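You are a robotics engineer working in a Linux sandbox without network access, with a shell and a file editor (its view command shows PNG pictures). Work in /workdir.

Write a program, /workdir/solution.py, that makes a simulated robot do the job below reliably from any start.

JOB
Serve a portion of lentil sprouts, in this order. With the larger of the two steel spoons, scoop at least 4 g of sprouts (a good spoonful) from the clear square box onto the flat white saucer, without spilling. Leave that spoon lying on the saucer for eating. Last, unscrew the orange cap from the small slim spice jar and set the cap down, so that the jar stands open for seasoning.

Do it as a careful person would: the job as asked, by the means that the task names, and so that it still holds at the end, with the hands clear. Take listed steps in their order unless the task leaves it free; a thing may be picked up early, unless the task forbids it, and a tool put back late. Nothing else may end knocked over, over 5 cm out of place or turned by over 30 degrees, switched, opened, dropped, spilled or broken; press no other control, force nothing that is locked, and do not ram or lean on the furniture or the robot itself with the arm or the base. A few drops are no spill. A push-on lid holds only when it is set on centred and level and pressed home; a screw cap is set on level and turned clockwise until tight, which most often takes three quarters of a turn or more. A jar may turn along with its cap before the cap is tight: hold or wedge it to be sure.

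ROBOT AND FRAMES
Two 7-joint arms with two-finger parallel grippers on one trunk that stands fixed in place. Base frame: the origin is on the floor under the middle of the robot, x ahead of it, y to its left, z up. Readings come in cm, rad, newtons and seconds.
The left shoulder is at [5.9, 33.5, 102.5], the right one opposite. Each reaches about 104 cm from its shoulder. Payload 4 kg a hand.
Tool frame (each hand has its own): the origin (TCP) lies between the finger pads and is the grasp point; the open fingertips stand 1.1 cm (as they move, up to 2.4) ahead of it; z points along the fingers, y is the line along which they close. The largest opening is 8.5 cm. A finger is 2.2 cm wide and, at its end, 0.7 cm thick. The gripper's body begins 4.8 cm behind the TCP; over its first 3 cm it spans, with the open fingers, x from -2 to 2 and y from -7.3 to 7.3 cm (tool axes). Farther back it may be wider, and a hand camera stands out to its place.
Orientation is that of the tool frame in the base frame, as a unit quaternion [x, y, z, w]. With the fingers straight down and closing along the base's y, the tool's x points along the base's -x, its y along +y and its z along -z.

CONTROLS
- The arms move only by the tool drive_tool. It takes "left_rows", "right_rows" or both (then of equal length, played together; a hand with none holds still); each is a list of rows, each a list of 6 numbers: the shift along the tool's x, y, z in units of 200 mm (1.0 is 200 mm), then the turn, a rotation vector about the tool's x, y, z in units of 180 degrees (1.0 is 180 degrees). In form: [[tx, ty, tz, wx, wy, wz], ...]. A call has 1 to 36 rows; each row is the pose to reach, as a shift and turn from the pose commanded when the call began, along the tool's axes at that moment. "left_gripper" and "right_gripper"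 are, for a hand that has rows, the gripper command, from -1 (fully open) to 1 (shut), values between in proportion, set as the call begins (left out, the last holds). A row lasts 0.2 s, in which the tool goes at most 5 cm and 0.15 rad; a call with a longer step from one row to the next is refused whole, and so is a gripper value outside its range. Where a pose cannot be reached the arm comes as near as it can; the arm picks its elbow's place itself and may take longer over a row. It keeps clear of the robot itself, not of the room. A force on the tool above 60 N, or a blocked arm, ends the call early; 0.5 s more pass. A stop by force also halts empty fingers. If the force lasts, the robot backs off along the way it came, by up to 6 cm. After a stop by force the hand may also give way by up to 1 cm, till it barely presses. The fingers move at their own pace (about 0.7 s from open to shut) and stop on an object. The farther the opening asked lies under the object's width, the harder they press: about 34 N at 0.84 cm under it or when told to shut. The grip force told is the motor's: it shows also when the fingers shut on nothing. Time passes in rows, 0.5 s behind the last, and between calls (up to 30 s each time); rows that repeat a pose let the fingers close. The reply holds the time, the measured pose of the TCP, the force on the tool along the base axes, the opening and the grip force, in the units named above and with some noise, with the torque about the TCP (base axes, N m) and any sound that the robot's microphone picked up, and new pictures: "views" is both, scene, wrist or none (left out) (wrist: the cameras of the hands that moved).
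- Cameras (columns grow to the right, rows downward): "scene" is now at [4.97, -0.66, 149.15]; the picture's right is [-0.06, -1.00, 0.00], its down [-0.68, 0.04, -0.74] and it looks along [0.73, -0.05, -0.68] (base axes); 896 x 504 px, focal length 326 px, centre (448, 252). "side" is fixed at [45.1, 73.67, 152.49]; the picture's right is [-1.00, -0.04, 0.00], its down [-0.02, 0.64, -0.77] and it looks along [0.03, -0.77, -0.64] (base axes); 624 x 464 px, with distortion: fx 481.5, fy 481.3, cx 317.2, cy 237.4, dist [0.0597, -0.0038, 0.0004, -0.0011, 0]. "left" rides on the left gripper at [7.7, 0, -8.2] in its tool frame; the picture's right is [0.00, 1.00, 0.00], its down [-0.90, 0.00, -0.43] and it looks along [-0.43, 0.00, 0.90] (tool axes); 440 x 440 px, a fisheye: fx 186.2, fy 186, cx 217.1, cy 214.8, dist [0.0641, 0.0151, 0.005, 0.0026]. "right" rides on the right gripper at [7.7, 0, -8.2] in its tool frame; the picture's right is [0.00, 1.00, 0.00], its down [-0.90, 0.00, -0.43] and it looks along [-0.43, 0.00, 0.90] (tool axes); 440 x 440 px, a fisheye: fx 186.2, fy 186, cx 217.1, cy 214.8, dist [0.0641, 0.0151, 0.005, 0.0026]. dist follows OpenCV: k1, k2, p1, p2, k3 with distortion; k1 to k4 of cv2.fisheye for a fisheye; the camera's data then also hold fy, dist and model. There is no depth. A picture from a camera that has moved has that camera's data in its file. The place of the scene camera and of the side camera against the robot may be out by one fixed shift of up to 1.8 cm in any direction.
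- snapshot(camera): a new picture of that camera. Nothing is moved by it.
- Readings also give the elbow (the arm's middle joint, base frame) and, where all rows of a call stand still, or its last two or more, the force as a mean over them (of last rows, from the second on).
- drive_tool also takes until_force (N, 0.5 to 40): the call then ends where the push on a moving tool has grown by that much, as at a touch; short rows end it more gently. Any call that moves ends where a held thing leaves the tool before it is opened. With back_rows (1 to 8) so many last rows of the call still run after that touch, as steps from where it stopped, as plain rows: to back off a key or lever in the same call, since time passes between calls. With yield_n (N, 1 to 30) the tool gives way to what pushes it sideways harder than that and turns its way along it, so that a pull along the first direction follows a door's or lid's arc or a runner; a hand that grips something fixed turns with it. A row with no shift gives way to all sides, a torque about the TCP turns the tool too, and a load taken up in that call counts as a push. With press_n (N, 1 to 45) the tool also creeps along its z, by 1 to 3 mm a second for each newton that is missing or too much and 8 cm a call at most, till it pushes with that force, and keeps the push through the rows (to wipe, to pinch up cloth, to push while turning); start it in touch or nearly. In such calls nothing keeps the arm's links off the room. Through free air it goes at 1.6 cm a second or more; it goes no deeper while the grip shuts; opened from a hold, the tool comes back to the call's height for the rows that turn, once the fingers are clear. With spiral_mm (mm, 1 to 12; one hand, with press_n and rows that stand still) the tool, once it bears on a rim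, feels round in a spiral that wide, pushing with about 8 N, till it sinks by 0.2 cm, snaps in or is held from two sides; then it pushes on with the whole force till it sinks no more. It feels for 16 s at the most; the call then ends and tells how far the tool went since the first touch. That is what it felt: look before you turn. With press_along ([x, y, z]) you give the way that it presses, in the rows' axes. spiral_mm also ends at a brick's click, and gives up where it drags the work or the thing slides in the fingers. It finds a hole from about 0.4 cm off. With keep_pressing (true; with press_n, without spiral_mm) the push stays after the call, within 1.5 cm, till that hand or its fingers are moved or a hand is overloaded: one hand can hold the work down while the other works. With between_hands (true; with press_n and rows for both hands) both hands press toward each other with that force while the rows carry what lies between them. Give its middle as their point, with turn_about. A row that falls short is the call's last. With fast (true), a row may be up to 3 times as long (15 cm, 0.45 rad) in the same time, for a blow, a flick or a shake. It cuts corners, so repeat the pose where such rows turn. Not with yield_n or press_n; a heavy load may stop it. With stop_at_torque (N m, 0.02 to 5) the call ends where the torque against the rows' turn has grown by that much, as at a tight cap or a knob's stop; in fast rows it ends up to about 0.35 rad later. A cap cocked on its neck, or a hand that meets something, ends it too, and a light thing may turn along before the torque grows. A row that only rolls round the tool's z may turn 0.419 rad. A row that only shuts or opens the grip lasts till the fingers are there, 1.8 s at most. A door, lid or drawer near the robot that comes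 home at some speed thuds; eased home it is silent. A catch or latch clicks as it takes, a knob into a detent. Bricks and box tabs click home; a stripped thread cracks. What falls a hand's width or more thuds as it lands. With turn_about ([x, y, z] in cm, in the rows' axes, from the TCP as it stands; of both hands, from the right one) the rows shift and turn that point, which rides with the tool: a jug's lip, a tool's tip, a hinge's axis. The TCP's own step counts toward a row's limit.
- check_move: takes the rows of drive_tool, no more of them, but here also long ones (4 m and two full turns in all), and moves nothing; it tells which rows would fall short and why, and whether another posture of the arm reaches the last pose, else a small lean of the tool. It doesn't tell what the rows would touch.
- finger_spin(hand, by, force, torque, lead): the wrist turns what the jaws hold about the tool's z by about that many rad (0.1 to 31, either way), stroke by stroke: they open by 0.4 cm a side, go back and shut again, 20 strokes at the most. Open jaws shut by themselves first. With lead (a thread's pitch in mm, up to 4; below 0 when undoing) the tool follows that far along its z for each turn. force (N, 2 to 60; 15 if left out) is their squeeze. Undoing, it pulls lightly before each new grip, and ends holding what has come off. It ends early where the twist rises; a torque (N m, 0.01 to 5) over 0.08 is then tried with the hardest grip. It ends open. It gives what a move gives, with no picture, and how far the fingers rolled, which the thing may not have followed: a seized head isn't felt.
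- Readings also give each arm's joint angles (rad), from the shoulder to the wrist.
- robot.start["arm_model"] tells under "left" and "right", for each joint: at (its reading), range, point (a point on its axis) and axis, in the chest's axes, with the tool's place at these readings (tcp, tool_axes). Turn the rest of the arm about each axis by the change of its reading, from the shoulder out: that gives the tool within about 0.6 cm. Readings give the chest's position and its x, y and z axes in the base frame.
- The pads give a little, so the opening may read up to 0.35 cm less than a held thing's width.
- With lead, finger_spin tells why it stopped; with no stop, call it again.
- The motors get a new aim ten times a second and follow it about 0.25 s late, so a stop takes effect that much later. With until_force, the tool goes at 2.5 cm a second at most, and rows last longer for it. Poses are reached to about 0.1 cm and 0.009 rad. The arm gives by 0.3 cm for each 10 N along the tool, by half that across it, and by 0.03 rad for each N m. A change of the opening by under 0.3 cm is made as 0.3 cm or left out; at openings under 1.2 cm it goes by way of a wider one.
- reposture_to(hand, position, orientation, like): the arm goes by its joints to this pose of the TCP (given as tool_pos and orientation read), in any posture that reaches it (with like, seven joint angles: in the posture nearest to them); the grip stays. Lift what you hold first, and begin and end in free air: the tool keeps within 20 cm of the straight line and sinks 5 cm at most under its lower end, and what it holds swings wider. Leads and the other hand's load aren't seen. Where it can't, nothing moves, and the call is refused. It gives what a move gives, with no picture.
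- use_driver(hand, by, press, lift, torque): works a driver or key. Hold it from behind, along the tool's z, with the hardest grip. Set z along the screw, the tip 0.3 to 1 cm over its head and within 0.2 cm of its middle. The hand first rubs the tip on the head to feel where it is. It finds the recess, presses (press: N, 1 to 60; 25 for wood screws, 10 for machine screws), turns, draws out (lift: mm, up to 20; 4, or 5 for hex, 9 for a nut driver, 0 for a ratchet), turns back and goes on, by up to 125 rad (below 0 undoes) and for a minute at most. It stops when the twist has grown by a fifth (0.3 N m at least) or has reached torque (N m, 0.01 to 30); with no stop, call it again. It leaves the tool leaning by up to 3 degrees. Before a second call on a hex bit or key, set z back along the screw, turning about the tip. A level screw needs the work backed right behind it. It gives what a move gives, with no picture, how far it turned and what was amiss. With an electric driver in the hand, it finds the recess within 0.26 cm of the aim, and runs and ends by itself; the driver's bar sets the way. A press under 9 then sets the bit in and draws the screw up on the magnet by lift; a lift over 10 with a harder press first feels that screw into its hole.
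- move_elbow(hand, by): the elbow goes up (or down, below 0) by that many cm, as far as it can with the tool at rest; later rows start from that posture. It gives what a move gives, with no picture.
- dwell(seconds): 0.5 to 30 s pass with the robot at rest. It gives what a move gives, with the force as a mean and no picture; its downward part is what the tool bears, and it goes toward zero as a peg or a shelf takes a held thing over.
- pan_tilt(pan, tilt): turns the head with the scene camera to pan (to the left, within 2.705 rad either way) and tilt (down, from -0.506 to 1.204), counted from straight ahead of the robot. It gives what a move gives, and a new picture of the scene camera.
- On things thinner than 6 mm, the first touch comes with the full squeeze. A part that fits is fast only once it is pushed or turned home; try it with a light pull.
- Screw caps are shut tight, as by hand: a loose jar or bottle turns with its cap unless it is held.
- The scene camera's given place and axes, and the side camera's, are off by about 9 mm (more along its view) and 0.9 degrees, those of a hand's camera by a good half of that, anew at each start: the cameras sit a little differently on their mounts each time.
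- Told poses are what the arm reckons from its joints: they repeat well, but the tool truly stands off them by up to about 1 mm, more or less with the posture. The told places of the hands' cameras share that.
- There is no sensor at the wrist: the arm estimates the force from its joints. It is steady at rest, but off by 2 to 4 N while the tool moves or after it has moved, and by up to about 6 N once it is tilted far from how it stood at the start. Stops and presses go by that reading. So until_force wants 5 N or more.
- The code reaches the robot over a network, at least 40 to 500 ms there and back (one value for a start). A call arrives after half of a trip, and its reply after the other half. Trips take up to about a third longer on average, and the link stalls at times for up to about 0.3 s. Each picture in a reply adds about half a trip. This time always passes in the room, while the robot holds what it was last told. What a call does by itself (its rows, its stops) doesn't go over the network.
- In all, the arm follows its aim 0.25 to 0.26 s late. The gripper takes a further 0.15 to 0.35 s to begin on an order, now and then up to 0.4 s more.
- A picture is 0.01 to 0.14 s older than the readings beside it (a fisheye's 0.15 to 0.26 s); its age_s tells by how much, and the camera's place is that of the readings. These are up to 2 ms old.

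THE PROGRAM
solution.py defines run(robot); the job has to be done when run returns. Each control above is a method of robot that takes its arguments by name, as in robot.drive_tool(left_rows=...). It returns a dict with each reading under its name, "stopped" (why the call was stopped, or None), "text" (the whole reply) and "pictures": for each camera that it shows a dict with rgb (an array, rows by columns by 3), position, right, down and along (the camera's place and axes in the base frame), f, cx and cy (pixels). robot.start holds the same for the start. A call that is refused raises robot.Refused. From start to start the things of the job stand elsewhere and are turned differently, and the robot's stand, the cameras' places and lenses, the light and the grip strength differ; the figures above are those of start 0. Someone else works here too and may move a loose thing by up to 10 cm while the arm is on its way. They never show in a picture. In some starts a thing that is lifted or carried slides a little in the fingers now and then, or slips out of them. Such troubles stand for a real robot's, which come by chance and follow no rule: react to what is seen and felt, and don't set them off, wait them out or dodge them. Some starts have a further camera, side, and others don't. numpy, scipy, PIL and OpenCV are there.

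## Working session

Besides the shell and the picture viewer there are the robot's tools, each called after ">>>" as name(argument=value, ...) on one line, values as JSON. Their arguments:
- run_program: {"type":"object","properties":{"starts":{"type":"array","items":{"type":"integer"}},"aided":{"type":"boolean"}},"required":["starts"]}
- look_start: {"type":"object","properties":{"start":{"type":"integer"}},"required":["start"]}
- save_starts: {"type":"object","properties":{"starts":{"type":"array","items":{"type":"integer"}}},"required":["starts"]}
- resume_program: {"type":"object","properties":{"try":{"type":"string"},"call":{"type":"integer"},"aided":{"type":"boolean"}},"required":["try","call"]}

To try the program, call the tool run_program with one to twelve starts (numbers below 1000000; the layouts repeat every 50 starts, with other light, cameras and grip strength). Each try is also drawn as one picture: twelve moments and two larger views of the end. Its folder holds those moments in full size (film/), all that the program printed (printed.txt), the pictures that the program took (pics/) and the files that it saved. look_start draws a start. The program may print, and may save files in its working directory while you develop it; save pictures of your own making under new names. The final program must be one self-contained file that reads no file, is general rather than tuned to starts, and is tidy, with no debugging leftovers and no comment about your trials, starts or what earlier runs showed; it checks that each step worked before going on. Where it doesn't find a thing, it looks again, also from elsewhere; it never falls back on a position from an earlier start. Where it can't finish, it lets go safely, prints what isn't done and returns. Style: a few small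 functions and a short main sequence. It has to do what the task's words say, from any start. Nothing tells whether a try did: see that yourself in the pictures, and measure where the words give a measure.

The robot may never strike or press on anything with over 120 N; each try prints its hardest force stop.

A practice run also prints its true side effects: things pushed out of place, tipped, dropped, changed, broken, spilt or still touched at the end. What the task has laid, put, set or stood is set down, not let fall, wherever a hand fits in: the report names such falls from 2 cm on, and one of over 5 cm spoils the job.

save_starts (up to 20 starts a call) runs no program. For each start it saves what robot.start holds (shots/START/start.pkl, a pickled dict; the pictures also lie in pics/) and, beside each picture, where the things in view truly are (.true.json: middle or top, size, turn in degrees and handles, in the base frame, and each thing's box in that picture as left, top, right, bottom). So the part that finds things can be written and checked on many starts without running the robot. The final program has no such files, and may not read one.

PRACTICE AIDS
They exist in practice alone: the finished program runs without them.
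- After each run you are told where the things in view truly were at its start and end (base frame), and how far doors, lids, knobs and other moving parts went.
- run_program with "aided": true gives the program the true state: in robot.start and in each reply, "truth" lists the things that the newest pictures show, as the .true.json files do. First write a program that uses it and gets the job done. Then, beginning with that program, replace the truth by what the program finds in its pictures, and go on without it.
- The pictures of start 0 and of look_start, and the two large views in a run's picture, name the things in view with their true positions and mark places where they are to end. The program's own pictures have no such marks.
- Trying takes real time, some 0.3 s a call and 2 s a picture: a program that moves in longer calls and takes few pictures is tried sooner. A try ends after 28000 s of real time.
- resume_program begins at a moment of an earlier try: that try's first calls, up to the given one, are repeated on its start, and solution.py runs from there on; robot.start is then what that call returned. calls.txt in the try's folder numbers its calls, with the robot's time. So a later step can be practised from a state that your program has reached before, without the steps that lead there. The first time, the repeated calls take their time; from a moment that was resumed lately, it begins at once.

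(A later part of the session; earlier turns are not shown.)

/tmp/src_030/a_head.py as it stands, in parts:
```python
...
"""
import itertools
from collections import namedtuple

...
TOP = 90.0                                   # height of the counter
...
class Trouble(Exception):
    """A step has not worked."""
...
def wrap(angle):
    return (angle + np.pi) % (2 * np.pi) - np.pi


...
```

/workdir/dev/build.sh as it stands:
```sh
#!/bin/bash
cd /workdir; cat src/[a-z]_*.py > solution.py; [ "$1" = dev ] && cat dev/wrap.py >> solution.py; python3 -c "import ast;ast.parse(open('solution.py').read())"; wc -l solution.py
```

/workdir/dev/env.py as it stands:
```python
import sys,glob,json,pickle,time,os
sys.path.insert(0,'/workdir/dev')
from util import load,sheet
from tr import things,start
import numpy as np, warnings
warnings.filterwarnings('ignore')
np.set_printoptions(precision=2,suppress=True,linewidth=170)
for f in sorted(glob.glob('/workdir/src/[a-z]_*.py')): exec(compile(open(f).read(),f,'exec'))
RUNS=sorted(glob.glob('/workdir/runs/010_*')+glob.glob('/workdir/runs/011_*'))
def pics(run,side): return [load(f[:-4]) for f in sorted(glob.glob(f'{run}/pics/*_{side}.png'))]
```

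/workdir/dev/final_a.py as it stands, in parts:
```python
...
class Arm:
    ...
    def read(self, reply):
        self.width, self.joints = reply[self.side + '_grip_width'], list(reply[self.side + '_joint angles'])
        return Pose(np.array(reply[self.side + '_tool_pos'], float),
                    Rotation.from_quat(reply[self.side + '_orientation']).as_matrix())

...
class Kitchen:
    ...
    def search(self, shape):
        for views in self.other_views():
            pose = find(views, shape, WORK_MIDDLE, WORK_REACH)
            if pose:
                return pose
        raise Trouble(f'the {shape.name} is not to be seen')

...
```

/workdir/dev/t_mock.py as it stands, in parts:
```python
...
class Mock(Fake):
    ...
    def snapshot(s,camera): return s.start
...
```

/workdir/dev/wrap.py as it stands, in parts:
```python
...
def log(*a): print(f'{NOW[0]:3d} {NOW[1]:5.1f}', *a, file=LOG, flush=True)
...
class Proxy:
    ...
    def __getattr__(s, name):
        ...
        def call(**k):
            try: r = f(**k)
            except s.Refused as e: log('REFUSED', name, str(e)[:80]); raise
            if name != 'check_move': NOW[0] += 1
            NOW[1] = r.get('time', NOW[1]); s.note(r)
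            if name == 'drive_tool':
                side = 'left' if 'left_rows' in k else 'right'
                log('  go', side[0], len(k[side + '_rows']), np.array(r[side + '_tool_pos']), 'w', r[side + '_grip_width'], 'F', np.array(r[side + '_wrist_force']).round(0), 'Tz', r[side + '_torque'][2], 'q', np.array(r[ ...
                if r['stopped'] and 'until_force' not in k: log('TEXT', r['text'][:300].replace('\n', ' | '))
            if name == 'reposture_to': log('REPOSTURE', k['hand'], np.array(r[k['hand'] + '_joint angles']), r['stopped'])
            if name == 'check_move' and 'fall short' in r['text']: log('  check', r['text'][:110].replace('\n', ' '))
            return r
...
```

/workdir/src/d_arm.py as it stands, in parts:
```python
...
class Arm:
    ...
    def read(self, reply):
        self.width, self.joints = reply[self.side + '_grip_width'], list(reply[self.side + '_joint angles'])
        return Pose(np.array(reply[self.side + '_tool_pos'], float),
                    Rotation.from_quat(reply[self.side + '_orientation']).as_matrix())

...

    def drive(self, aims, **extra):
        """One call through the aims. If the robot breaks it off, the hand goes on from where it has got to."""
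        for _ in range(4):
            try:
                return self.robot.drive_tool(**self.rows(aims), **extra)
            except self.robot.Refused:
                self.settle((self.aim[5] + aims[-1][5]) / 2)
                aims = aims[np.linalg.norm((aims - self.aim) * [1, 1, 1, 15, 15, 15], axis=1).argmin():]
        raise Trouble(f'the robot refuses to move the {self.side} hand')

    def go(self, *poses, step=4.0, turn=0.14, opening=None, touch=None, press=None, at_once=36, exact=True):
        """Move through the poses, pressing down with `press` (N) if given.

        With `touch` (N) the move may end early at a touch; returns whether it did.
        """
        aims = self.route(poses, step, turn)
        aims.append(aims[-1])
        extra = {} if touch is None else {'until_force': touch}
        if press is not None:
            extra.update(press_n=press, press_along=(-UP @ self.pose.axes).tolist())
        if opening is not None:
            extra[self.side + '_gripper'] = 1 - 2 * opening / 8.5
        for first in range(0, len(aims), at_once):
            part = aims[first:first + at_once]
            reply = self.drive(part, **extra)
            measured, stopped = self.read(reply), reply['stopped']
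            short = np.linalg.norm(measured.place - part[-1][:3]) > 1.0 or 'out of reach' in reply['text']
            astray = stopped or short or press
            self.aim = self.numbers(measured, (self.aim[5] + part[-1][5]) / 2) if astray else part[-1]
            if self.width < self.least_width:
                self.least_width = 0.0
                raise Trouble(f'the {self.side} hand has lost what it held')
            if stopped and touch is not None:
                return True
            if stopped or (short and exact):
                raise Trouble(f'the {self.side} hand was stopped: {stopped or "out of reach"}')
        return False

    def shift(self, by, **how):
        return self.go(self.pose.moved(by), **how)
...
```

>>> resume_program(try="043_start46", call=334, aided=true)

```text
start 46: the program ran to its end; ended at 726 s after 5 calls; force stops 0; side effects: none; picture: runs/044_start46/film.png
truly, at the start (base frame, cm): spoon middle [45.1, -41.0, 90.9], turned 137.0 degrees; sprout box middle [55.2, -7.8, 93.3], turned 142.0 degrees; saucer middle [51.0, 13.7, 90.9], turned -90.0 degrees; spice jar middle [73.6, 2.6, 95.0], turned 58.0 degrees; lid middle [73.6, 2.6, 99.4], turned 58.0 degrees; tumbler middle [70.0, 36.7, 94.6], turned -90.0 degrees; bottle cap middle [83.4, 24.3, 108.6], turned -70.0 degrees; oil bottle middle [83.4, 24.3, 99.6], turned -70.0 degrees
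truly, at the end (base frame, cm): spoon middle [45.4, 14.3, 91.8], turned 16.0 degrees; sprout box middle [55.2, -7.8, 93.3], turned 142.0 degrees; saucer middle [51.0, 13.7, 90.9], turned -90.0 degrees; spice jar middle [73.6, 2.6, 95.0], turned 58.0 degrees; lid middle [73.6, 2.6, 99.4], turned 58.0 degrees; tumbler middle [70.0, 36.7, 94.6], turned -90.0 degrees; oil bottle middle [83.4, 24.3, 99.6], turned -70.0 degrees
truly, parts that move: kitchen scale tare button slides from 0 (shut) to 2 (open) mm: -0 at the start, -0 to -0 on the way, -0 at the end; mill head turns from 0 (shut) to 360 (open) degrees: 0 at the start, 0 to 0 on the way, 0 at the end; top counter drawer slides from 0 (shut) to 475 (open) mm: 0 at the start, 0 to 0 on the way, 0 at the end; dial turns from 0 (shut) to 355 (open) degrees: 0 at the start, 0 to 0 on the way, 0 at the end; kettle switch turns from 0 (shut) to 14 (open) degrees: 0 at the start, 0 to 0 on the way, 0 at the end; right bowl cupboard door turns from 0 (shut) to 108 (open) degrees: 0 at the start, 0 to 0 on the way, 0 at the end
[40.66, 13.0, 94.19] [-1.3, 0.0, 3.2] [-0.07, -0.24, 0.01] None 31.6 [ 0.49  0.15 -0.86] 16.05084225579704
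pre [45.4, 14.3, 91.9] 16.0 5 [90.1, 93.6] [[42.9, 13.6, 92.1]] 1.08 | [51.0, 13.7, 90.9] 0 -90.0
post [45.4, 14.3, 91.8] 16.0 5 [90.1, 93.4] [[42.8, 13.6, 91.9]] 2.48 | [51.0, 13.7, 90.9] 0 -90.0
up [45.4, 14.3, 91.8] 16.0 5 [90.1, 93.4] [[42.8, 13.6, 91.9]] 2.48 | [51.0, 13.7, 90.9] 0 -90.0
```

```bash
cd /workdir; cp dev/final_a.py solution.py; ls runs/044_start46/pics | grep png; cat runs/044_start46/calls.txt | tail -8; python3 - <<'E'
import cv2,numpy as np,glob
fs=sorted(glob.glob('runs/044_start46/pics/*_right.png'))[-3:]
a=[cv2.resize(cv2.imread(f)[60:360,90:390],None,fx=2,fy=2,interpolation=cv2.INTER_CUBIC) for f in fs]
cv2.imwrite('/tmp/m1.png',np.hstack(a))
E
```

```text
377_right.png
379_right.png
381_right.png
332 718.7 s check_move
333 720.2 s drive_tool
334 722.2 s drive_tool
335 722.4 s snapshot
336 724.1 s drive_tool
337 724.3 s snapshot
338 726.2 s drive_tool
339 726.3 s snapshot
```

View /tmp/m1.png

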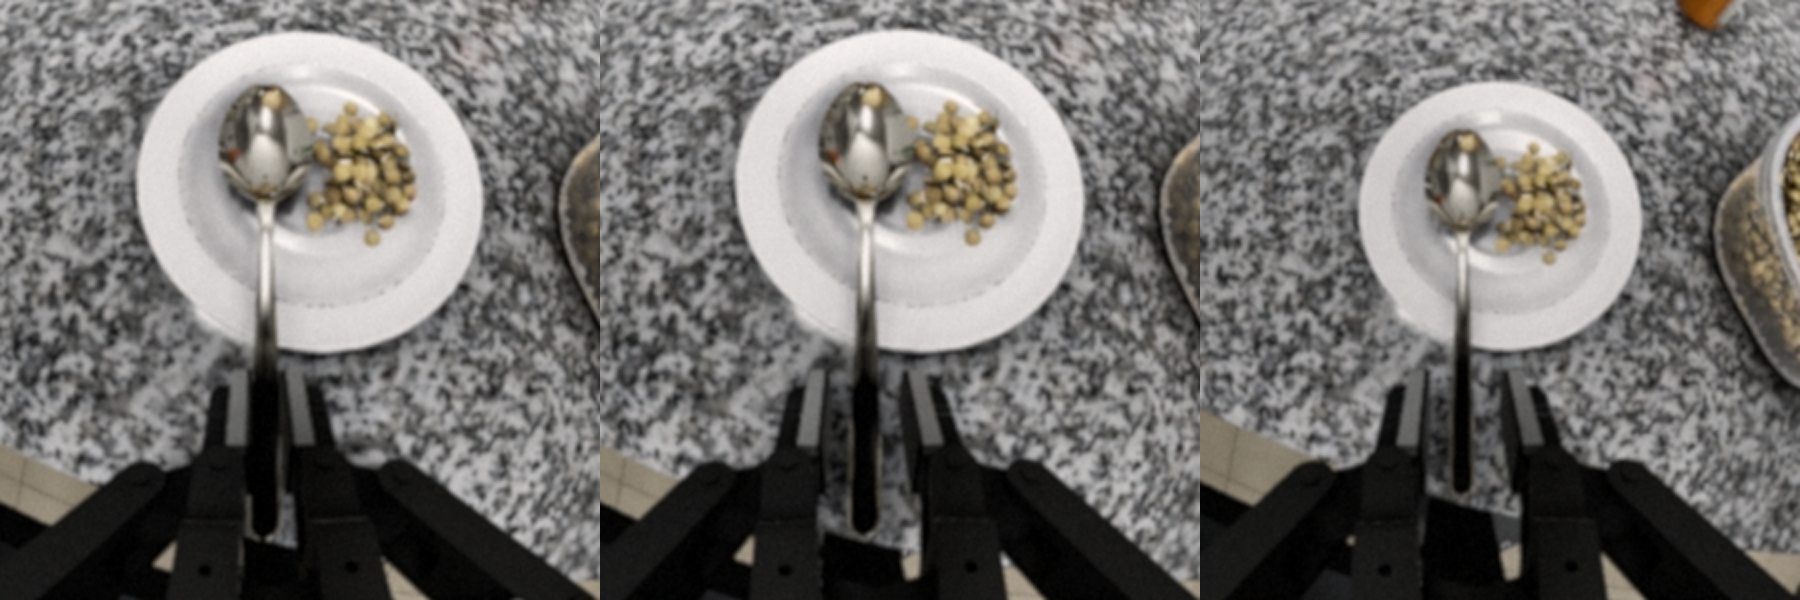

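```bash
cd /workdir; python3 - <<'E'
import glob,re,numpy as np
rows=[]
for f in sorted(glob.glob('runs/0[2-4]*/log.txt')):
    L=open(f).read().split('\n'); out={}
    for l in L:
        m=re.search(r'go ([lr]) \d+ \[(.*?)\].* el (\d+)',l)
        if m:
            e=int(m[3])
            if e<out.get(m[1],(999,))[0]: out[m[1]]=(e,l[:3],m[2])
    if 'r' in out and len(L)>100: rows.append((out['r'][0],f[5:-8],out['r'][1:],out.get('l',(0,))[0]))
rows.sort()
for r in rows[:25]: print(r)
print(len(rows), np.percentile([r[0] for r in rows],[10,25,50,75,90]), min(r[3] for r in rows if r[3]))
E
grep -l "upper arm\|forearm\|elbow on" runs/*/printed.txt runs/*/log.txt 2>/dev/null; cat runs/043_start45/pics/138_right.json | head -c 900
```

```text
(97, '028_start115', ('103', '64.05  7.06 95.34'), 128)
(98, '029_start183', ('103', '64.4   6.28 94.31'), 128)
(98, '041_start260', ('510', '68.89 21.93 94.42'), 127)
(98, '041_start264', ('131', '69.17 20.58 95.36'), 127)
(98, '041_start283', ('141', '64.4   6.16 94.34'), 128)
(99, '030_start210', ('113', '68.86 21.93 94.18'), 128)
(99, '031_start202', (' 87', '67.93 18.   94.32'), 128)
(99, '031_start215', ('156', '64.27  7.18 94.35'), 127)
(99, '034_start233', ('150', '64.63  6.34 94.28'), 127)
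(100, '034_start231', (' 86', '65.91 10.22 95.22'), 127)
(101, '020_start10', ('236', '78.72 22.11 94.32'), 137)
(101, '022_start20', (' 85', '69.54 22.28 94.28'), 127)
(101, '028_start103', ('112', '67.29 14.19 95.18'), 128)
(101, '031_start209', (' 87', '64.8   6.77 94.4 '), 127)
(101, '032_start217', ('117', '64.15 22.7  94.28'), 132)
(101, '032_start219', ('103', '68.08 23.6  94.43'), 129)
(101, '032_start220', (' 92', '69.63 22.22 94.33'), 127)
(101, '032_start224', (' 86', '64.4   5.63 95.38'), 128)
(101, '041_start269', ('156', ' 48.08 -14.48  95.24'), 128)
(101, '041_start279', (' 82', '71.24 11.31 94.26'), 127)
(102, '022_start21', (' 80', '74.12 23.1  94.2 '), 122)
(102, '022_start24', (' 82', '64.55  7.78 95.27'), 128)
(102, '030_start177', (' 82', '70.44 13.14 94.33'), 129)
(102, '030_start225', ('101', '84.97 10.1  94.33'), 128)
(102, '041_start275', (' 99', '85.09 10.19 94.24'), 128)
140 [101. 104. 108. 123. 129.] 122
runs/043_start45/printed.txt
{"position": [64.27, 1.76, 104.19], "right": [0.9966, -0.0828, 0.0105], "down": [-0.0497, -0.689, -0.723], "along": [0.067, 0.72, -0.6907], "f": 186.2, "cx": 217.1, "cy": 214.8, "fy": 186.0, "dist": [0.0641, 0.0151, 0.005, 0.0026], "model": "fisheye", "age_s": 0.236}
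```

```bash
cd /workdir; python3 - <<'E'
import cv2,numpy as np,glob
fs=sorted(glob.glob('runs/043_start45/film/*.png')); print(fs)
a=[cv2.imread(fs[i]) for i in (7,8,10)]; print(a[0].shape)
cv2.imwrite('/tmp/m1.png',np.hstack(a))
E
```

```text
['runs/043_start45/film/00_0s.png', 'runs/043_start45/film/01_23s.png', 'runs/043_start45/film/02_47s.png', 'runs/043_start45/film/03_82s.png', 'runs/043_start45/film/04_104s.png', 'runs/043_start45/film/05_133s.png', 'runs/043_start45/film/06_156s.png', 'runs/043_start45/film/07_196s.png', 'runs/043_start45/film/08_233s.png', 'runs/043_start45/film/09_284s.png', 'runs/043_start45/film/10_353s.png', 'runs/043_start45/film/11_396s.png']
(400, 640, 3)
```

View /tmp/m1.png

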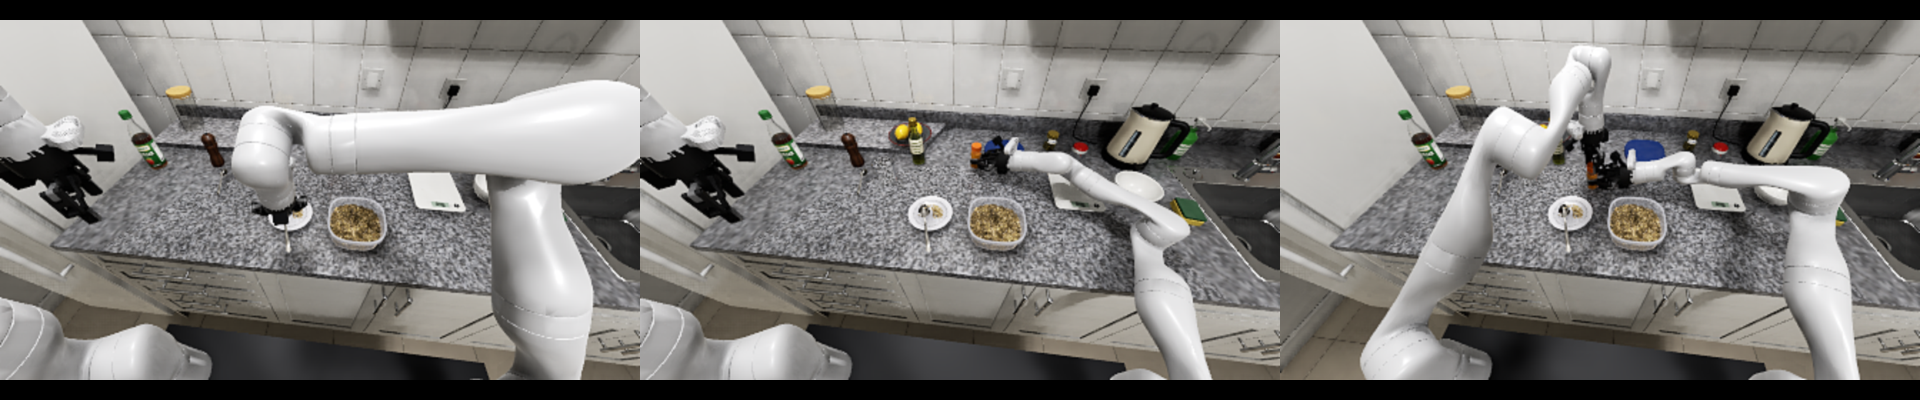

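```bash
cd /workdir; for r in 041_start283 031_start202 034_start231 041_start264 041_start269; do echo == $r; grep -E "go r|PLAN (jar|cap)" runs/$r/log.txt | awk '/PLAN jar/{f=1} f' | sed -E 's/ w .* q / q /' | cut -c1-110 | head -14; done; grep -E "go r" runs/041_start269/log.txt | sed -n '95,125p' | sed -E 's/ F .* q / q /' | cut -c1-120
```

```text
== 041_start283
131 304.8 PLAN jar 79 room 2.3
132 309.5   go r 16 [ 64.97  -4.69 102.97] q [0.8  0.73 0.77] el 105  
134 312.1   go r 5 [65.63 -1.42 96.93] q [0.86 0.64 0.81] el 101  
136 314.4   go r 4 [66.29  2.25 94.29] q [0.89 0.58 0.81] el 100  
138 317.4   go r 3 [66.29  2.21 94.31] q [0.89 0.58 0.81] el 100  
138 317.4 PLAN cap [60.5  16.94 92.3 ] 120 work [64.5   6.94] 89 h 1 mid [65.59  4.75]
139 319.9   go r 2 [66.29  2.19 95.26] q [0.88 0.59 0.8 ] el 101  
140 323.4   go r 13 [64.43  6.2  95.25] q [0.82 0.8  0.96] el 99  
141 325.6   go r 7 [64.4   6.16 94.34] q [0.82 0.79 0.97] el 98 stopped in row 6 (right hand): the force on th
169 389.7   go r 2 [64.43  6.13 95.26] q [0.81 0.79 0.96] el 99  
170 393.2   go r 13 [66.41  2.07 95.27] q [0.87 0.58 0.81] el 101  
171 395.3   go r 7 [66.41  2.08 94.36] q [0.87 0.57 0.82] el 100 stopped in row 6 (right hand): the force on t
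172 397.3   go r 3 [66.41  2.08 94.36] q [0.88 0.57 0.82] el 101  
173 399.0   go r 4 [66.38  2.09 98.34] q [0.84 0.59 0.78] el 104  
== 031_start202
 77 158.5 PLAN jar 78 room 5.3
 78 162.8   go r 16 [ 72.27  11.54 103.  ] q [0.84 0.67 0.77] el 106  
 80 165.1   go r 5 [72.98 14.41 96.97] q [0.85 0.61 0.84] el 102  
 82 167.1   go r 4 [73.76 17.98 94.28] q [0.85 0.6  0.9 ] el 101  
 84 169.8   go r 3 [73.75 17.98 94.3 ] q [0.85 0.6  0.9 ] el 101  
 84 169.8 PLAN cap [59.94 26.73 92.3 ] 90 work [67.94 18.73] 88 h 1 mid [71.22 18.73]
 85 171.9   go r 2 [73.75 18.   95.24] q [0.84 0.6  0.89] el 102  
 86 175.4   go r 13 [67.96 17.97 95.26] q [0.81 0.75 1.  ] el 100  
 87 177.4   go r 7 [67.93 18.   94.32] q [0.81 0.74 1.01] el 99 stopped in row 6 (right hand): the force on th
115 237.6   go r 2 [67.88 17.96 95.26] q [0.8  0.74 0.99] el 100  
116 241.0   go r 13 [73.72 17.87 95.26] q [0.83 0.59 0.89] el 102  
117 243.2   go r 7 [73.72 17.89 94.31] q [0.83 0.58 0.91] el 101 stopped in row 7 (right hand): the force on t
118 244.9   go r 3 [73.72 17.89 94.31] q [0.83 0.58 0.91] el 101  
119 246.5   go r 4 [73.69 17.89 98.25] q [0.8  0.61 0.86] el 104  
== 034_start231
 77 156.9 PLAN jar 74 room 7.2
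 78 160.8   go r 15 [ 69.8    3.1  102.98] q [0.9  0.56 0.64] el 107  
 80 162.9   go r 5 [70.68  6.62 96.96] q [0.93 0.48 0.68] el 104  
 82 164.8   go r 4 [71.76 10.28 94.26] q [0.94 0.46 0.72] el 102  
 84 167.0   go r 3 [71.76 10.26 94.31] q [0.94 0.45 0.72] el 102  
 84 167.0 PLAN cap [55.98 16.9  92.3 ] 120 work [65.98 10.9 ] 84 h 1 mid [69.26 10.9 ]
 85 168.8   go r 2 [71.75 10.23 95.27] q [0.93 0.46 0.71] el 103  
 86 172.1   go r 13 [65.91 10.22 95.22] q [0.89 0.63 0.84] el 100  
 87 174.0   go r 7 [65.93 10.24 94.32] q [0.89 0.62 0.85] el 100 stopped in row 6 (right hand): the force on t
114 232.7   go r 2 [65.89 10.2  95.23] q [0.88 0.62 0.84] el 100  
115 236.0   go r 13 [71.71 10.18 95.28] q [0.91 0.46 0.71] el 103  
116 237.9   go r 7 [71.72 10.2  94.32] q [0.91 0.45 0.73] el 102 stopped in row 6 (right hand): the force on t
117 239.6   go r 3 [71.71 10.21 94.32] q [0.91 0.45 0.73] el 102  
118 241.2   go r 4 [71.73 10.17 98.3 ] q [0.88 0.48 0.69] el 105  
== 041_start264
122 226.9 PLAN jar 72 room 8.7
123 230.7   go r 14 [ 80.57   7.6  102.96] q [1.02 0.84 0.83] el 103  
125 232.4   go r 5 [81.82 11.16 96.96] q [1.   0.79 0.95] el 100  
127 234.0   go r 4 [82.94 14.62 94.28] q [0.96 0.8  1.06] el 100  
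129 236.4   go r 3 [82.97 14.6  94.32] q [0.96 0.8  1.06] el 100  
129 236.4 PLAN cap [61.17 29.29 92.3 ] 90 work [69.17 21.29] 92 h 1 mid [76.81 18.01]
130 237.9   go r 2 [82.94 14.61 95.29] q [1.01 0.81 1.04] el 100  
131 241.1   go r 13 [69.17 20.58 95.36] q [0.94 0.99 1.11] el 98  
132 243.0   go r 7 [69.18 20.6  94.32] q [0.93 0.98 1.13] el 98 stopped in row 7 (right hand): the force on th
159 298.5   go r 2 [69.2  20.57 95.29] q [0.92 0.99 1.11] el 99  
160 301.7   go r 13 [82.93 14.57 95.28] q [0.97 0.8  1.04] el 100  
161 303.6   go r 7 [82.97 14.56 94.35] q [0.96 0.79 1.06] el 100 stopped in row 7 (right hand): the force on t
162 305.2   go r 3 [82.97 14.55 94.34] q [0.96 0.79 1.06] el 100  
163 306.6   go r 4 [82.97 14.57 98.33] q [0.94 0.82 1.02] el 102  
== 041_start269
147 326.9 PLAN jar 66 room 4.5
148 331.1   go r 13 [ 68.95  -8.85 102.97] q [0.97 0.51 0.51] el 108  
150 333.6   go r 5 [70.48 -5.66 96.91] q [1.02 0.41 0.55] el 105  
152 335.9   go r 4 [72.05 -2.43 94.26] q [1.03 0.36 0.56] el 103  
154 339.0   go r 3 [72.03 -2.43 94.3 ] q [1.04 0.36 0.56] el 103  
154 339.0 PLAN cap [38.31 -3.71 92.3 ] 60 work [ 48.31 -13.71] 76 h 1 mid [61.4  -7.16]
155 341.3   go r 2 [72.05 -2.42 95.26] q [1.03 0.37 0.55] el 104  
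156 347.0   go r 24 [ 48.08 -14.48  95.24] q [1.   0.48 0.6 ] el 101  
157 349.0   go r 7 [ 48.12 -14.46  94.29] q [1.01 0.47 0.61] el 101 stopped in row 6 (right hand): the force o
186 420.5   go r 2 [ 48.15 -14.53  95.28] q [0.99 0.48 0.61] el 102  
187 426.1   go r 24 [71.96 -2.47 95.23] q [1.02 0.37 0.56] el 104  
188 428.2   go r 7 [71.96 -2.49 94.32] q [1.02 0.36 0.57] el 104 stopped in row 6 (right hand): the force on t
189 430.1   go r 3 [71.96 -2.49 94.32] q [1.02 0.36 0.57] el 104  
190 431.9   go r 4 [71.95 -2.51 98.34] q [0.98 0.39 0.54] el 107  
```

```bash
cd /workdir; python3 - <<'E'
import cv2,numpy as np,glob,re
def crop(f,y=70,x=140,s=170):
    c=cv2.resize(cv2.imread(f)[y:y+s,x:x+s+10],(450,425),interpolation=cv2.INTER_CUBIC); cv2.putText(c,f[5:17]+f[-14:-10],(4,16),0,.55,(0,255,255),2); return c
r=sorted(glob.glob('runs/034_start273/pics/*_right.png')); print([f[-13:-10] for f in r])
a=sorted(glob.glob('runs/040_start273/pics/*_right.png'),key=lambda f:int(f.split('/')[-1].split('_')[0])); print(len(a),a[:3])
b=sorted(glob.glob('runs/036_start273/pics/*_right.png')); c=sorted(glob.glob('runs/039_start273/pics/*_right.png')); print(len(b),len(c))
n=[l for l in open('runs/034_start273/log.txt') if 'VIEW right' in l or 'PRE' in l and 'PRESSED' not in l]
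k=[i for i,l in enumerate(n) if 'PRE' in l][-1]; print(k)
r=r[1:]
k=sum('VIEW' in l for l in n[:k])-1
ims=[crop(r[k-4],x=180),crop(r[k]),crop(r[k+1]),crop(b[-1]),crop('runs/043_start46/pics/364_right.png',x=180),crop('runs/043_start46/pics/371_right.png'),crop(a[3]),crop(a[-1])]
cv2.imwrite('/tmp/m1.png',np.vstack([np.hstack(ims[:4]),np.hstack(ims[4:])]))
E
```

```text
['000', '022', '026', '030', '033', '037', '040', '059', '061', '074', '076', '078', '089', '092', '095', '096', '102', '106', '109', '110', '114', '116', '120', '124', '126', '128', '138', '176']
221 ['runs/040_start273/pics/116_right.png', 'runs/040_start273/pics/119_right.png', 'runs/040_start273/pics/125_right.png']
10 43
20
```

View /tmp/m1.png

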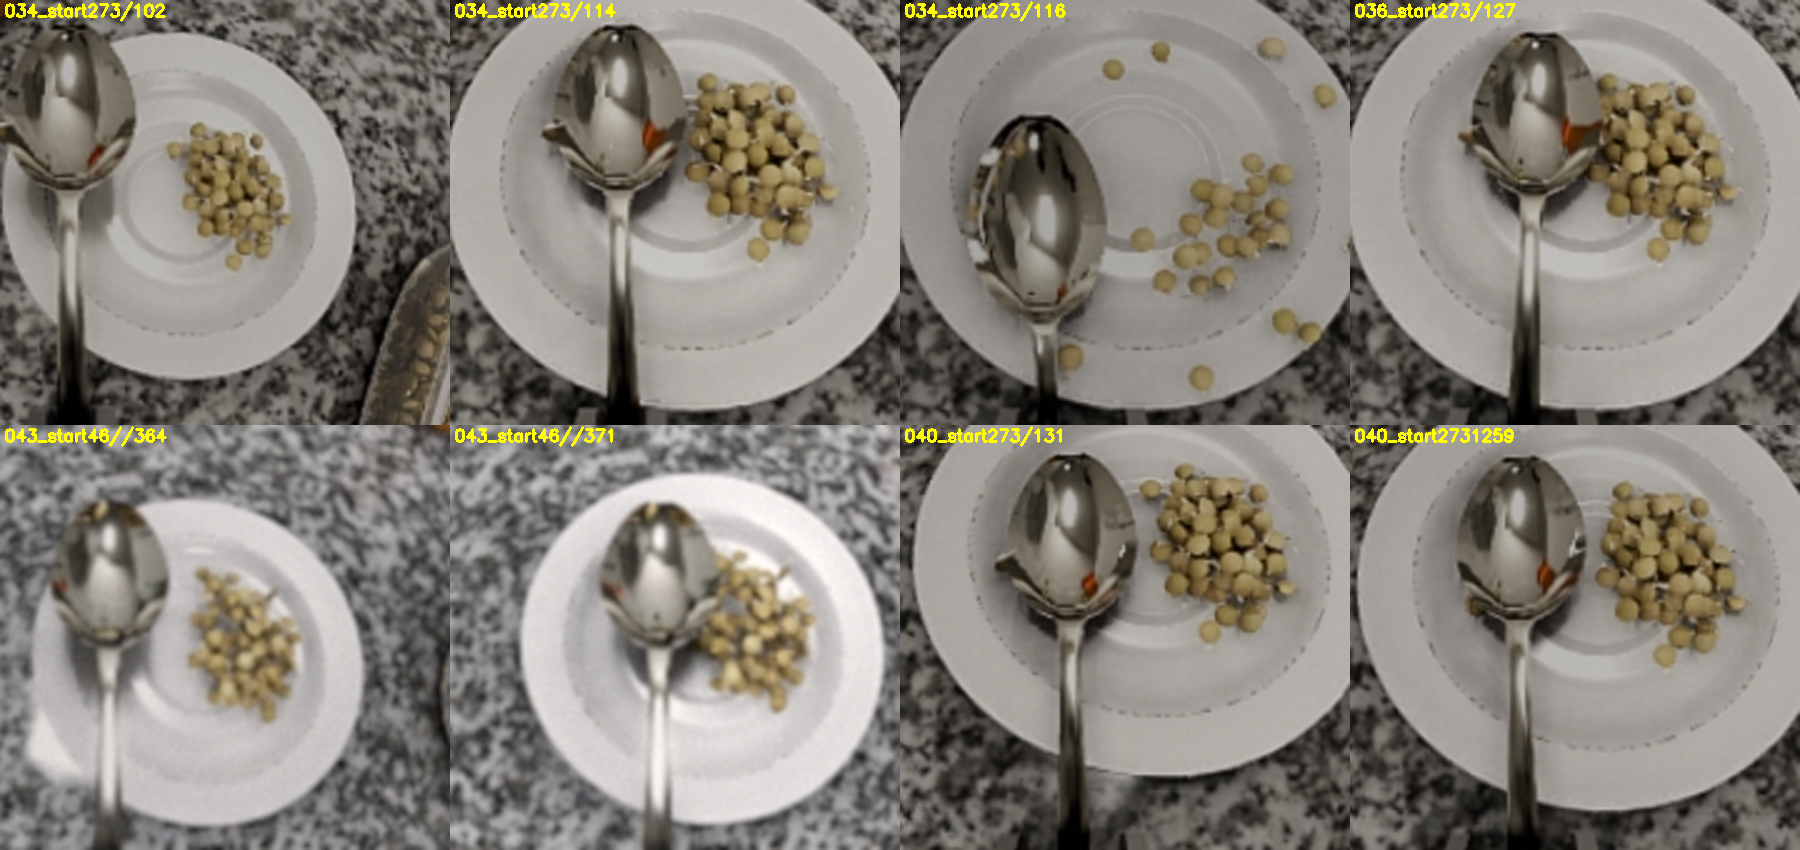

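```bash
cd /workdir; cp -r src /tmp/src_043; python3 - <<'E'
import re
p='src/d_arm.py'; s=open(p).read()
s=s.replace("""        self.width, self.joints = reply[self.side + '_grip_width'], list(reply[self.side + '_joint angles'])
""","""        self.width, self.joints = reply[self.side + '_grip_width'], list(reply[self.side + '_joint angles'])
        self.elbow_height = reply[self.side + '_elbow'][2] - TOP
""")
s=s.replace("""    def drive(self, aims, **extra):
""","""    def keep_elbow_up(self):
        \"\"\"Lift an elbow that has sunk toward the counter; the hand stays where it is.\"\"\"
        if self.elbow_height < 22:
            with contextlib.suppress(self.robot.Refused):
                self.read(self.robot.move_elbow(hand=self.side, by=32 - self.elbow_height))

    def drive(self, aims, **extra):
""")
s=s.replace("""                raise Trouble(f'the {self.side} hand was stopped: {stopped or "out of reach"}')
        return False
""","""                raise Trouble(f'the {self.side} hand was stopped: {stopped or "out of reach"}')
            self.keep_elbow_up()
        return False
""")
open(p,'w').write(s)
p='src/a_head.py'; s=open(p).read(); s=s.replace("import itertools\n","import contextlib\nimport itertools\n"); open(p,'w').write(s)
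p='dev/wrap.py'; s=open(p).read()
s=s.replace("            if name == 'reposture_to':","            if name == 'move_elbow': log('ELBOW', k, np.array(r[k['hand'] + '_elbow']), np.array(r[k['hand'] + '_tool_pos']), np.array(r[k['hand'] + '_joint angles']), r['stopped'], r['text'][:80].replace('\\n', ' | '))\n            if name == 'reposture_to':")
open(p,'w').write(s)
E
python3 - <<'E'
import glob,re,numpy as np
m=[]
for f in sorted(glob.glob('/workdir/runs/0[3-4]*/log.txt')):
    t=open(f).read()
    if 'PLAN jar' in t:
        e=[int(x) for x in re.findall(r'go r .* el (\d+)',t[:t.index('PLAN jar')])]
        if e: m.append((min(e),f[14:-8]))
print(sorted(m)[:10])
E
cat > dev/rel_e.py <<'E'

def _run(robot):
    st = robot.start; print(st['time'], st['right_tool_pos'], st['right_wrist_force'], st['right_torque'], st['stopped'], st['right_grip_width'], st['text'][-300:])
    robot.snapshot(camera='right')
E
dev/build.sh dev; cat dev/rel_e.py >> solution.py
```

```text
[(112, '042_start260'), (116, '030_start172'), (118, '030_start177'), (118, '032_start217'), (119, '041_start260'), (120, '030_start173'), (122, '030_start210'), (123, '032_start224'), (124, '030_start227'), (126, '031_start203')]
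1307 solution.py
```

>>> resume_program(try="043_start46", call=335)

```text
start 46: the program ran to its end; ended at 724 s after 1 calls; force stops 0; side effects: none; picture: runs/045_start46/film.png
truly, at the start (base frame, cm): spoon middle [45.1, -41.0, 90.9], turned 137.0 degrees; sprout box middle [55.2, -7.8, 93.3], turned 142.0 degrees; saucer middle [51.0, 13.7, 90.9], turned -90.0 degrees; spice jar middle [73.6, 2.6, 95.0], turned 58.0 degrees; lid middle [73.6, 2.6, 99.4], turned 58.0 degrees; tumbler middle [70.0, 36.7, 94.6], turned -90.0 degrees; bottle cap middle [83.4, 24.3, 108.6], turned -70.0 degrees; oil bottle middle [83.4, 24.3, 99.6], turned -70.0 degrees
truly, at the end (base frame, cm): spoon middle [45.4, 14.3, 91.8], turned 16.0 degrees; sprout box middle [55.2, -7.8, 93.3], turned 142.0 degrees; saucer middle [51.0, 13.7, 90.9], turned -90.0 degrees; spice jar middle [73.6, 2.6, 95.0], turned 58.0 degrees; lid middle [73.6, 2.6, 99.4], turned 58.0 degrees; tumbler middle [70.0, 36.7, 94.6], turned -90.0 degrees; oil bottle middle [83.4, 24.3, 99.6], turned -70.0 degrees
723.9 [40.66, 13.0, 94.19] [-1.0, 0.0, 2.7] [-0.09, -0.16, 0.02] None 2.48 ht_joint angles: [0.963, 0.524, -0.248, 1.688, 0.829, 0.749, -1.447]
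right_elbow: [18.39, -16.2, 139.0]
right joints allow a turn about the tool's z of: [2.618, -4.712]
chest position: [0.01, -0.01, 102.47]
chest axes: [[1.0, 0.0, 0.0], [0.0, 1.0, 0.0], [0.0, 0.0, 1.0]]
head pan, tilt: [0.45, 0.799]
```

```bash
cd /workdir; dev/build.sh dev; python3 dev/t_mock.py 1 2>&1 | tail -3
```

```text
1307 solution.py
1 0 101 181 84 [ 30.   50.  114.   -0.    0.   -0.9] [ 65.67 -11.83 110.     1.13  -0.54   1.13]
```

>>> run_program(starts=[545,583,502,564], aided=true)

```text
start 545: the program ran to its end; ended at 301 s after 148 calls; force stops 0; side effects: none; picture: runs/046_start545/film.png
truly, at the start (base frame, cm): spoon middle [43.0, -36.6, 90.9], turned -175.0 degrees; sprout box middle [46.0, -8.2, 93.3], turned -90.0 degrees; saucer middle [49.9, 13.6, 90.9], turned 97.0 degrees; spice jar middle [76.8, -0.1, 95.0], turned 86.0 degrees; kitchen scale tare button middle [58.9, -43.7, 91.9], slid to -0.0 (shut 0.0, open 0.2); tumbler middle [65.0, 33.8, 94.6], turned -90.0 degrees; bottle cap middle [78.4, 24.3, 108.6], turned -70.0 degrees; kitchen scale middle [67.5, -38.2, 90.9], turned -90.0 degrees; lid middle [76.8, -0.1, 99.4], turned 86.0 degrees; oil bottle middle [78.4, 24.3, 99.6], turned -70.0 degrees; teaspoon middle [63.0, 43.8, 90.7], turned 10.0 degrees
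truly, at the end (base frame, cm): spoon middle [44.0, 13.9, 91.7], turned 17.0 degrees; sprout box middle [46.0, -8.2, 93.3], turned -90.0 degrees; saucer middle [49.9, 13.6, 90.9], turned 97.0 degrees; spice jar middle [76.9, -0.1, 95.0], turned 85.0 degrees; box lid middle [90.0, -13.0, 90.5], turned -90.0 degrees; bottle cap middle [78.4, 24.3, 108.6], turned -70.0 degrees; oil bottle middle [78.4, 24.3, 99.6], turned -70.0 degrees; cupboard lamp switch rocker middle [108.4, -13.0, 114.3], turned to -7.0 degrees (shut -7.0, open 7.0); kitchen scale middle [67.5, -38.2, 90.9], turned -90.0 degrees; lentil jar middle [95.0, -33.5, 93.9], turned -90.0 degrees; lid middle [62.7, 23.9, 90.9], turned 1.0 degrees; teaspoon middle [63.0, 43.8, 90.7], turned 10.0 degrees; top counter drawer middle [52.7, 53.0, 77.8], slid to 0.0 (shut 0.0, open 47.5); kitchen scale tare button middle [58.9, -43.7, 91.9], slid to -0.0 (shut 0.0, open 0.2); dial middle [90.0, -45.0, 94.8], turned to 0.0 degrees (shut 0.0, open 355.0); tumbler middle [65.0, 33.8, 94.6], turned -90.0 degrees
truly, parts that move: kitchen scale tare button slides from 0 (shut) to 2 (open) mm: -0 at the start, -0 to -0 on the way, -0 at the end; top counter drawer slides from 0 (shut) to 475 (open) mm: 0 at the start, 0 to 0 on the way, 0 at the end; mill head turns from 0 (shut) to 360 (open) degrees: 0 at the start, 0 to 0 on the way, 0 at the end; dial turns from 0 (shut) to 355 (open) degrees: 0 at the start, 0 to 0 on the way, 0 at the end; kettle switch turns from 0 (shut) to 14 (open) degrees: 0 at the start, 0 to 0 on the way, 0 at the end; right bowl cupboard door turns from 0 (shut) to 108 (open) degrees: 0 at the start, 0 to 0 on the way, 0 at the end; cupboard lamp switch rocker turns from -7 (shut)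 to 7 (open) degrees: -7 at the start, -7 to -7 on the way, -7 at the end

start 583: the program ran to its end; ended at 354 s after 194 calls; force stops 0; side effects: none; picture: runs/046_start583/film.png
truly, at the start (base frame, cm): spoon middle [39.4, -34.8, 90.9], turned -174.0 degrees; sprout box middle [46.0, -3.5, 93.3], turned -90.0 degrees; saucer middle [46.0, 15.5, 90.9], turned -90.0 degrees; spice jar middle [66.5, 3.2, 95.0], turned 20.0 degrees; lid middle [66.5, 3.2, 99.4], turned 20.0 degrees; kitchen scale tare button middle [58.9, -38.7, 91.9], slid to -0.0 (shut 0.0, open 0.2)
truly, at the end (base frame, cm): spoon middle [39.8, 15.2, 91.7], turned 21.0 degrees; sprout box middle [46.0, -3.5, 93.3], turned -90.0 degrees; saucer middle [46.0, 15.5, 90.9], turned -90.0 degrees; spice jar middle [66.5, 3.1, 95.0], turned 20.0 degrees; lid middle [60.4, 17.1, 90.9], turned -16.0 degrees; box lid middle [90.0, -8.0, 90.5], turned -90.0 degrees; kitchen scale middle [67.5, -33.2, 90.9], turned -90.0 degrees; bottle cap middle [78.4, 29.3, 108.6], turned -70.0 degrees; kitchen scale tare button middle [58.9, -38.7, 91.9], slid to -0.0 (shut 0.0, open 0.2); oil bottle middle [78.4, 29.3, 99.6], turned -70.0 degrees; teaspoon middle [63.0, 48.5, 90.7], turned 10.0 degrees; tumbler middle [65.0, 38.5, 94.6], turned -90.0 degrees; top counter drawer middle [52.7, 58.0, 77.8], slid to 0.0 (shut 0.0, open 47.5); cupboard lamp switch rocker middle [108.4, -8.0, 114.3], turned to -7.0 degrees (shut -7.0, open 7.0)
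truly, parts that move: kitchen scale tare button slides from 0 (shut) to 2 (open) mm: -0 at the start, -0 to -0 on the way, -0 at the end; top counter drawer slides from 0 (shut) to 475 (open) mm: 0 at the start, 0 to 0 on the way, 0 at the end; mill head turns from 0 (shut) to 360 (open) degrees: 0 at the start, 0 to 0 on the way, 0 at the end; kettle switch turns from 0 (shut) to 14 (open) degrees: 0 at the start, 0 to 0 on the way, 0 at the end; dial turns from 0 (shut) to 355 (open) degrees: 0 at the start, 0 to 0 on the way, 0 at the end; kettle lid turns from 0 (shut) to 82 (open) degrees: -0 at the start, -0 to -0 on the way, -0 at the end; right bowl cupboard door turns from 0 (shut) to 108 (open) degrees: 0 at the start, 0 to 0 on the way, 0 at the end; left bowl cupboard door turns from 0 (shut) to 108 (open) degrees: 0 at the start, 0 to 0 on the way, 0 at the end
Trouble: the right hand has lost what it held

start 502: the program ran to its end; ended at 230 s after 130 calls; force stops 0; side effects: none; picture: runs/046_start502/film.png
truly, at the start (base frame, cm): spoon middle [42.6, -33.3, 90.9], turned -77.0 degrees; sprout box middle [49.1, -6.4, 93.3], turned -32.0 degrees; saucer middle [48.0, 17.0, 90.9], turned -90.0 degrees; spice jar middle [73.9, 19.1, 95.0], turned -93.0 degrees; kitchen scale tare button middle [63.9, -48.7, 91.9], slid to -0.0 (shut 0.0, open 0.2); kitchen scale middle [72.5, -43.2, 90.9], turned -90.0 degrees
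truly, at the end (base frame, cm): spoon middle [42.2, 17.3, 91.8], turned 21.0 degrees; sprout box middle [49.1, -6.4, 93.3], turned -32.0 degrees; saucer middle [48.0, 17.0, 90.9], turned -90.0 degrees; spice jar middle [73.9, 19.1, 95.0], turned -93.0 degrees; bottle cap middle [83.4, 19.3, 108.6], turned -70.0 degrees; oil bottle middle [83.4, 19.3, 99.6], turned -70.0 degrees; lid middle [59.9, 26.9, 90.9], turned -161.0 degrees; lemon middle [96.3, 29.7, 95.8], turned -10.0 degrees; fruit dish middle [97.5, 26.3, 93.8], turned -90.0 degrees; tumbler middle [67.0, 40.0, 94.6], turned -90.0 degrees; lemon middle [100.5, 24.3, 95.8], turned 50.0 degrees; box lid middle [95.0, -18.0, 90.5], turned -90.0 degrees; teaspoon middle [65.0, 50.0, 90.7], turned 10.0 degrees
truly, parts that move: kitchen scale tare button slides from 0 (shut) to 2 (open) mm: -0 at the start, -0 to -0 on the way, -0 at the end; mill head turns from 0 (shut) to 360 (open) degrees: 0 at the start, 0 to 0 on the way, 0 at the end; top counter drawer slides from 0 (shut) to 475 (open) mm: 0 at the start, 0 to 0 on the way, 0 at the end; second counter drawer slides from 0 (shut) to 475 (open) mm: 0 at the start, 0 to 0 on the way, 0 at the end

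start 564: the program ran to its end; ended at 232 s after 132 calls; force stops 0; side effects: none; picture: runs/046_start564/film.png
truly, at the start (base frame, cm): spoon middle [71.6, -18.4, 90.9], turned -14.0 degrees; sprout box middle [51.0, 1.9, 93.3], turned 178.0 degrees; saucer middle [46.3, 24.1, 90.9], turned -87.0 degrees; spice jar middle [83.1, 15.3, 95.0], turned 58.0 degrees; kitchen scale tare button middle [68.9, -38.7, 91.9], slid to -0.0 (shut 0.0, open 0.2); sponge middle [70.0, -69.5, 91.6]
truly, at the end (base frame, cm): spoon middle [40.2, 23.6, 91.7], turned 25.0 degrees; sprout box middle [51.0, 1.9, 93.3], turned 178.0 degrees; saucer middle [46.3, 24.1, 90.9], turned -87.0 degrees; spice jar middle [83.2, 15.2, 95.0], turned 58.0 degrees; bottle cap middle [88.4, 29.3, 108.6], turned -70.0 degrees; oil bottle middle [88.4, 29.3, 99.6], turned -70.0 degrees; box lid middle [100.0, -8.0, 90.5], turned -90.0 degrees; lid middle [61.1, 29.6, 90.9], turned -3.0 degrees; lemon middle [105.5, 34.3, 95.8], turned 50.0 degrees; tumbler middle [75.0, 42.7, 94.6], turned -90.0 degrees; fruit dish middle [102.5, 36.3, 93.8], turned -90.0 degrees; lemon middle [101.3, 39.7, 95.8], turned -10.0 degrees; cupboard lamp switch rocker middle [118.4, -8.0, 114.3], turned to -7.0 degrees (shut -7.0, open 7.0)
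truly, parts that move: kitchen scale tare button slides from 0 (shut) to 2 (open) mm: -0 at the start, -0 to -0 on the way, -0 at the end; top counter drawer slides from 0 (shut) to 475 (open) mm: 0 at the start, 0 to 0 on the way, 0 at the end; mill head turns from 0 (shut) to 360 (open) degrees: 0 at the start, 0 to 0 on the way, 0 at the end; dial turns from 0 (shut) to 355 (open) degrees: 0 at the start, 0 to 0 on the way, 0 at the end; cupboard lamp switch rocker turns from -7 (shut) to 7 (open) degrees: -7 at the start, -7 to -7 on the way, -7 at the end; second counter drawer slides from 0 (shut) to 475 (open) mm: 0 at the start, 0 to 0 on the way, 0 at the end
```

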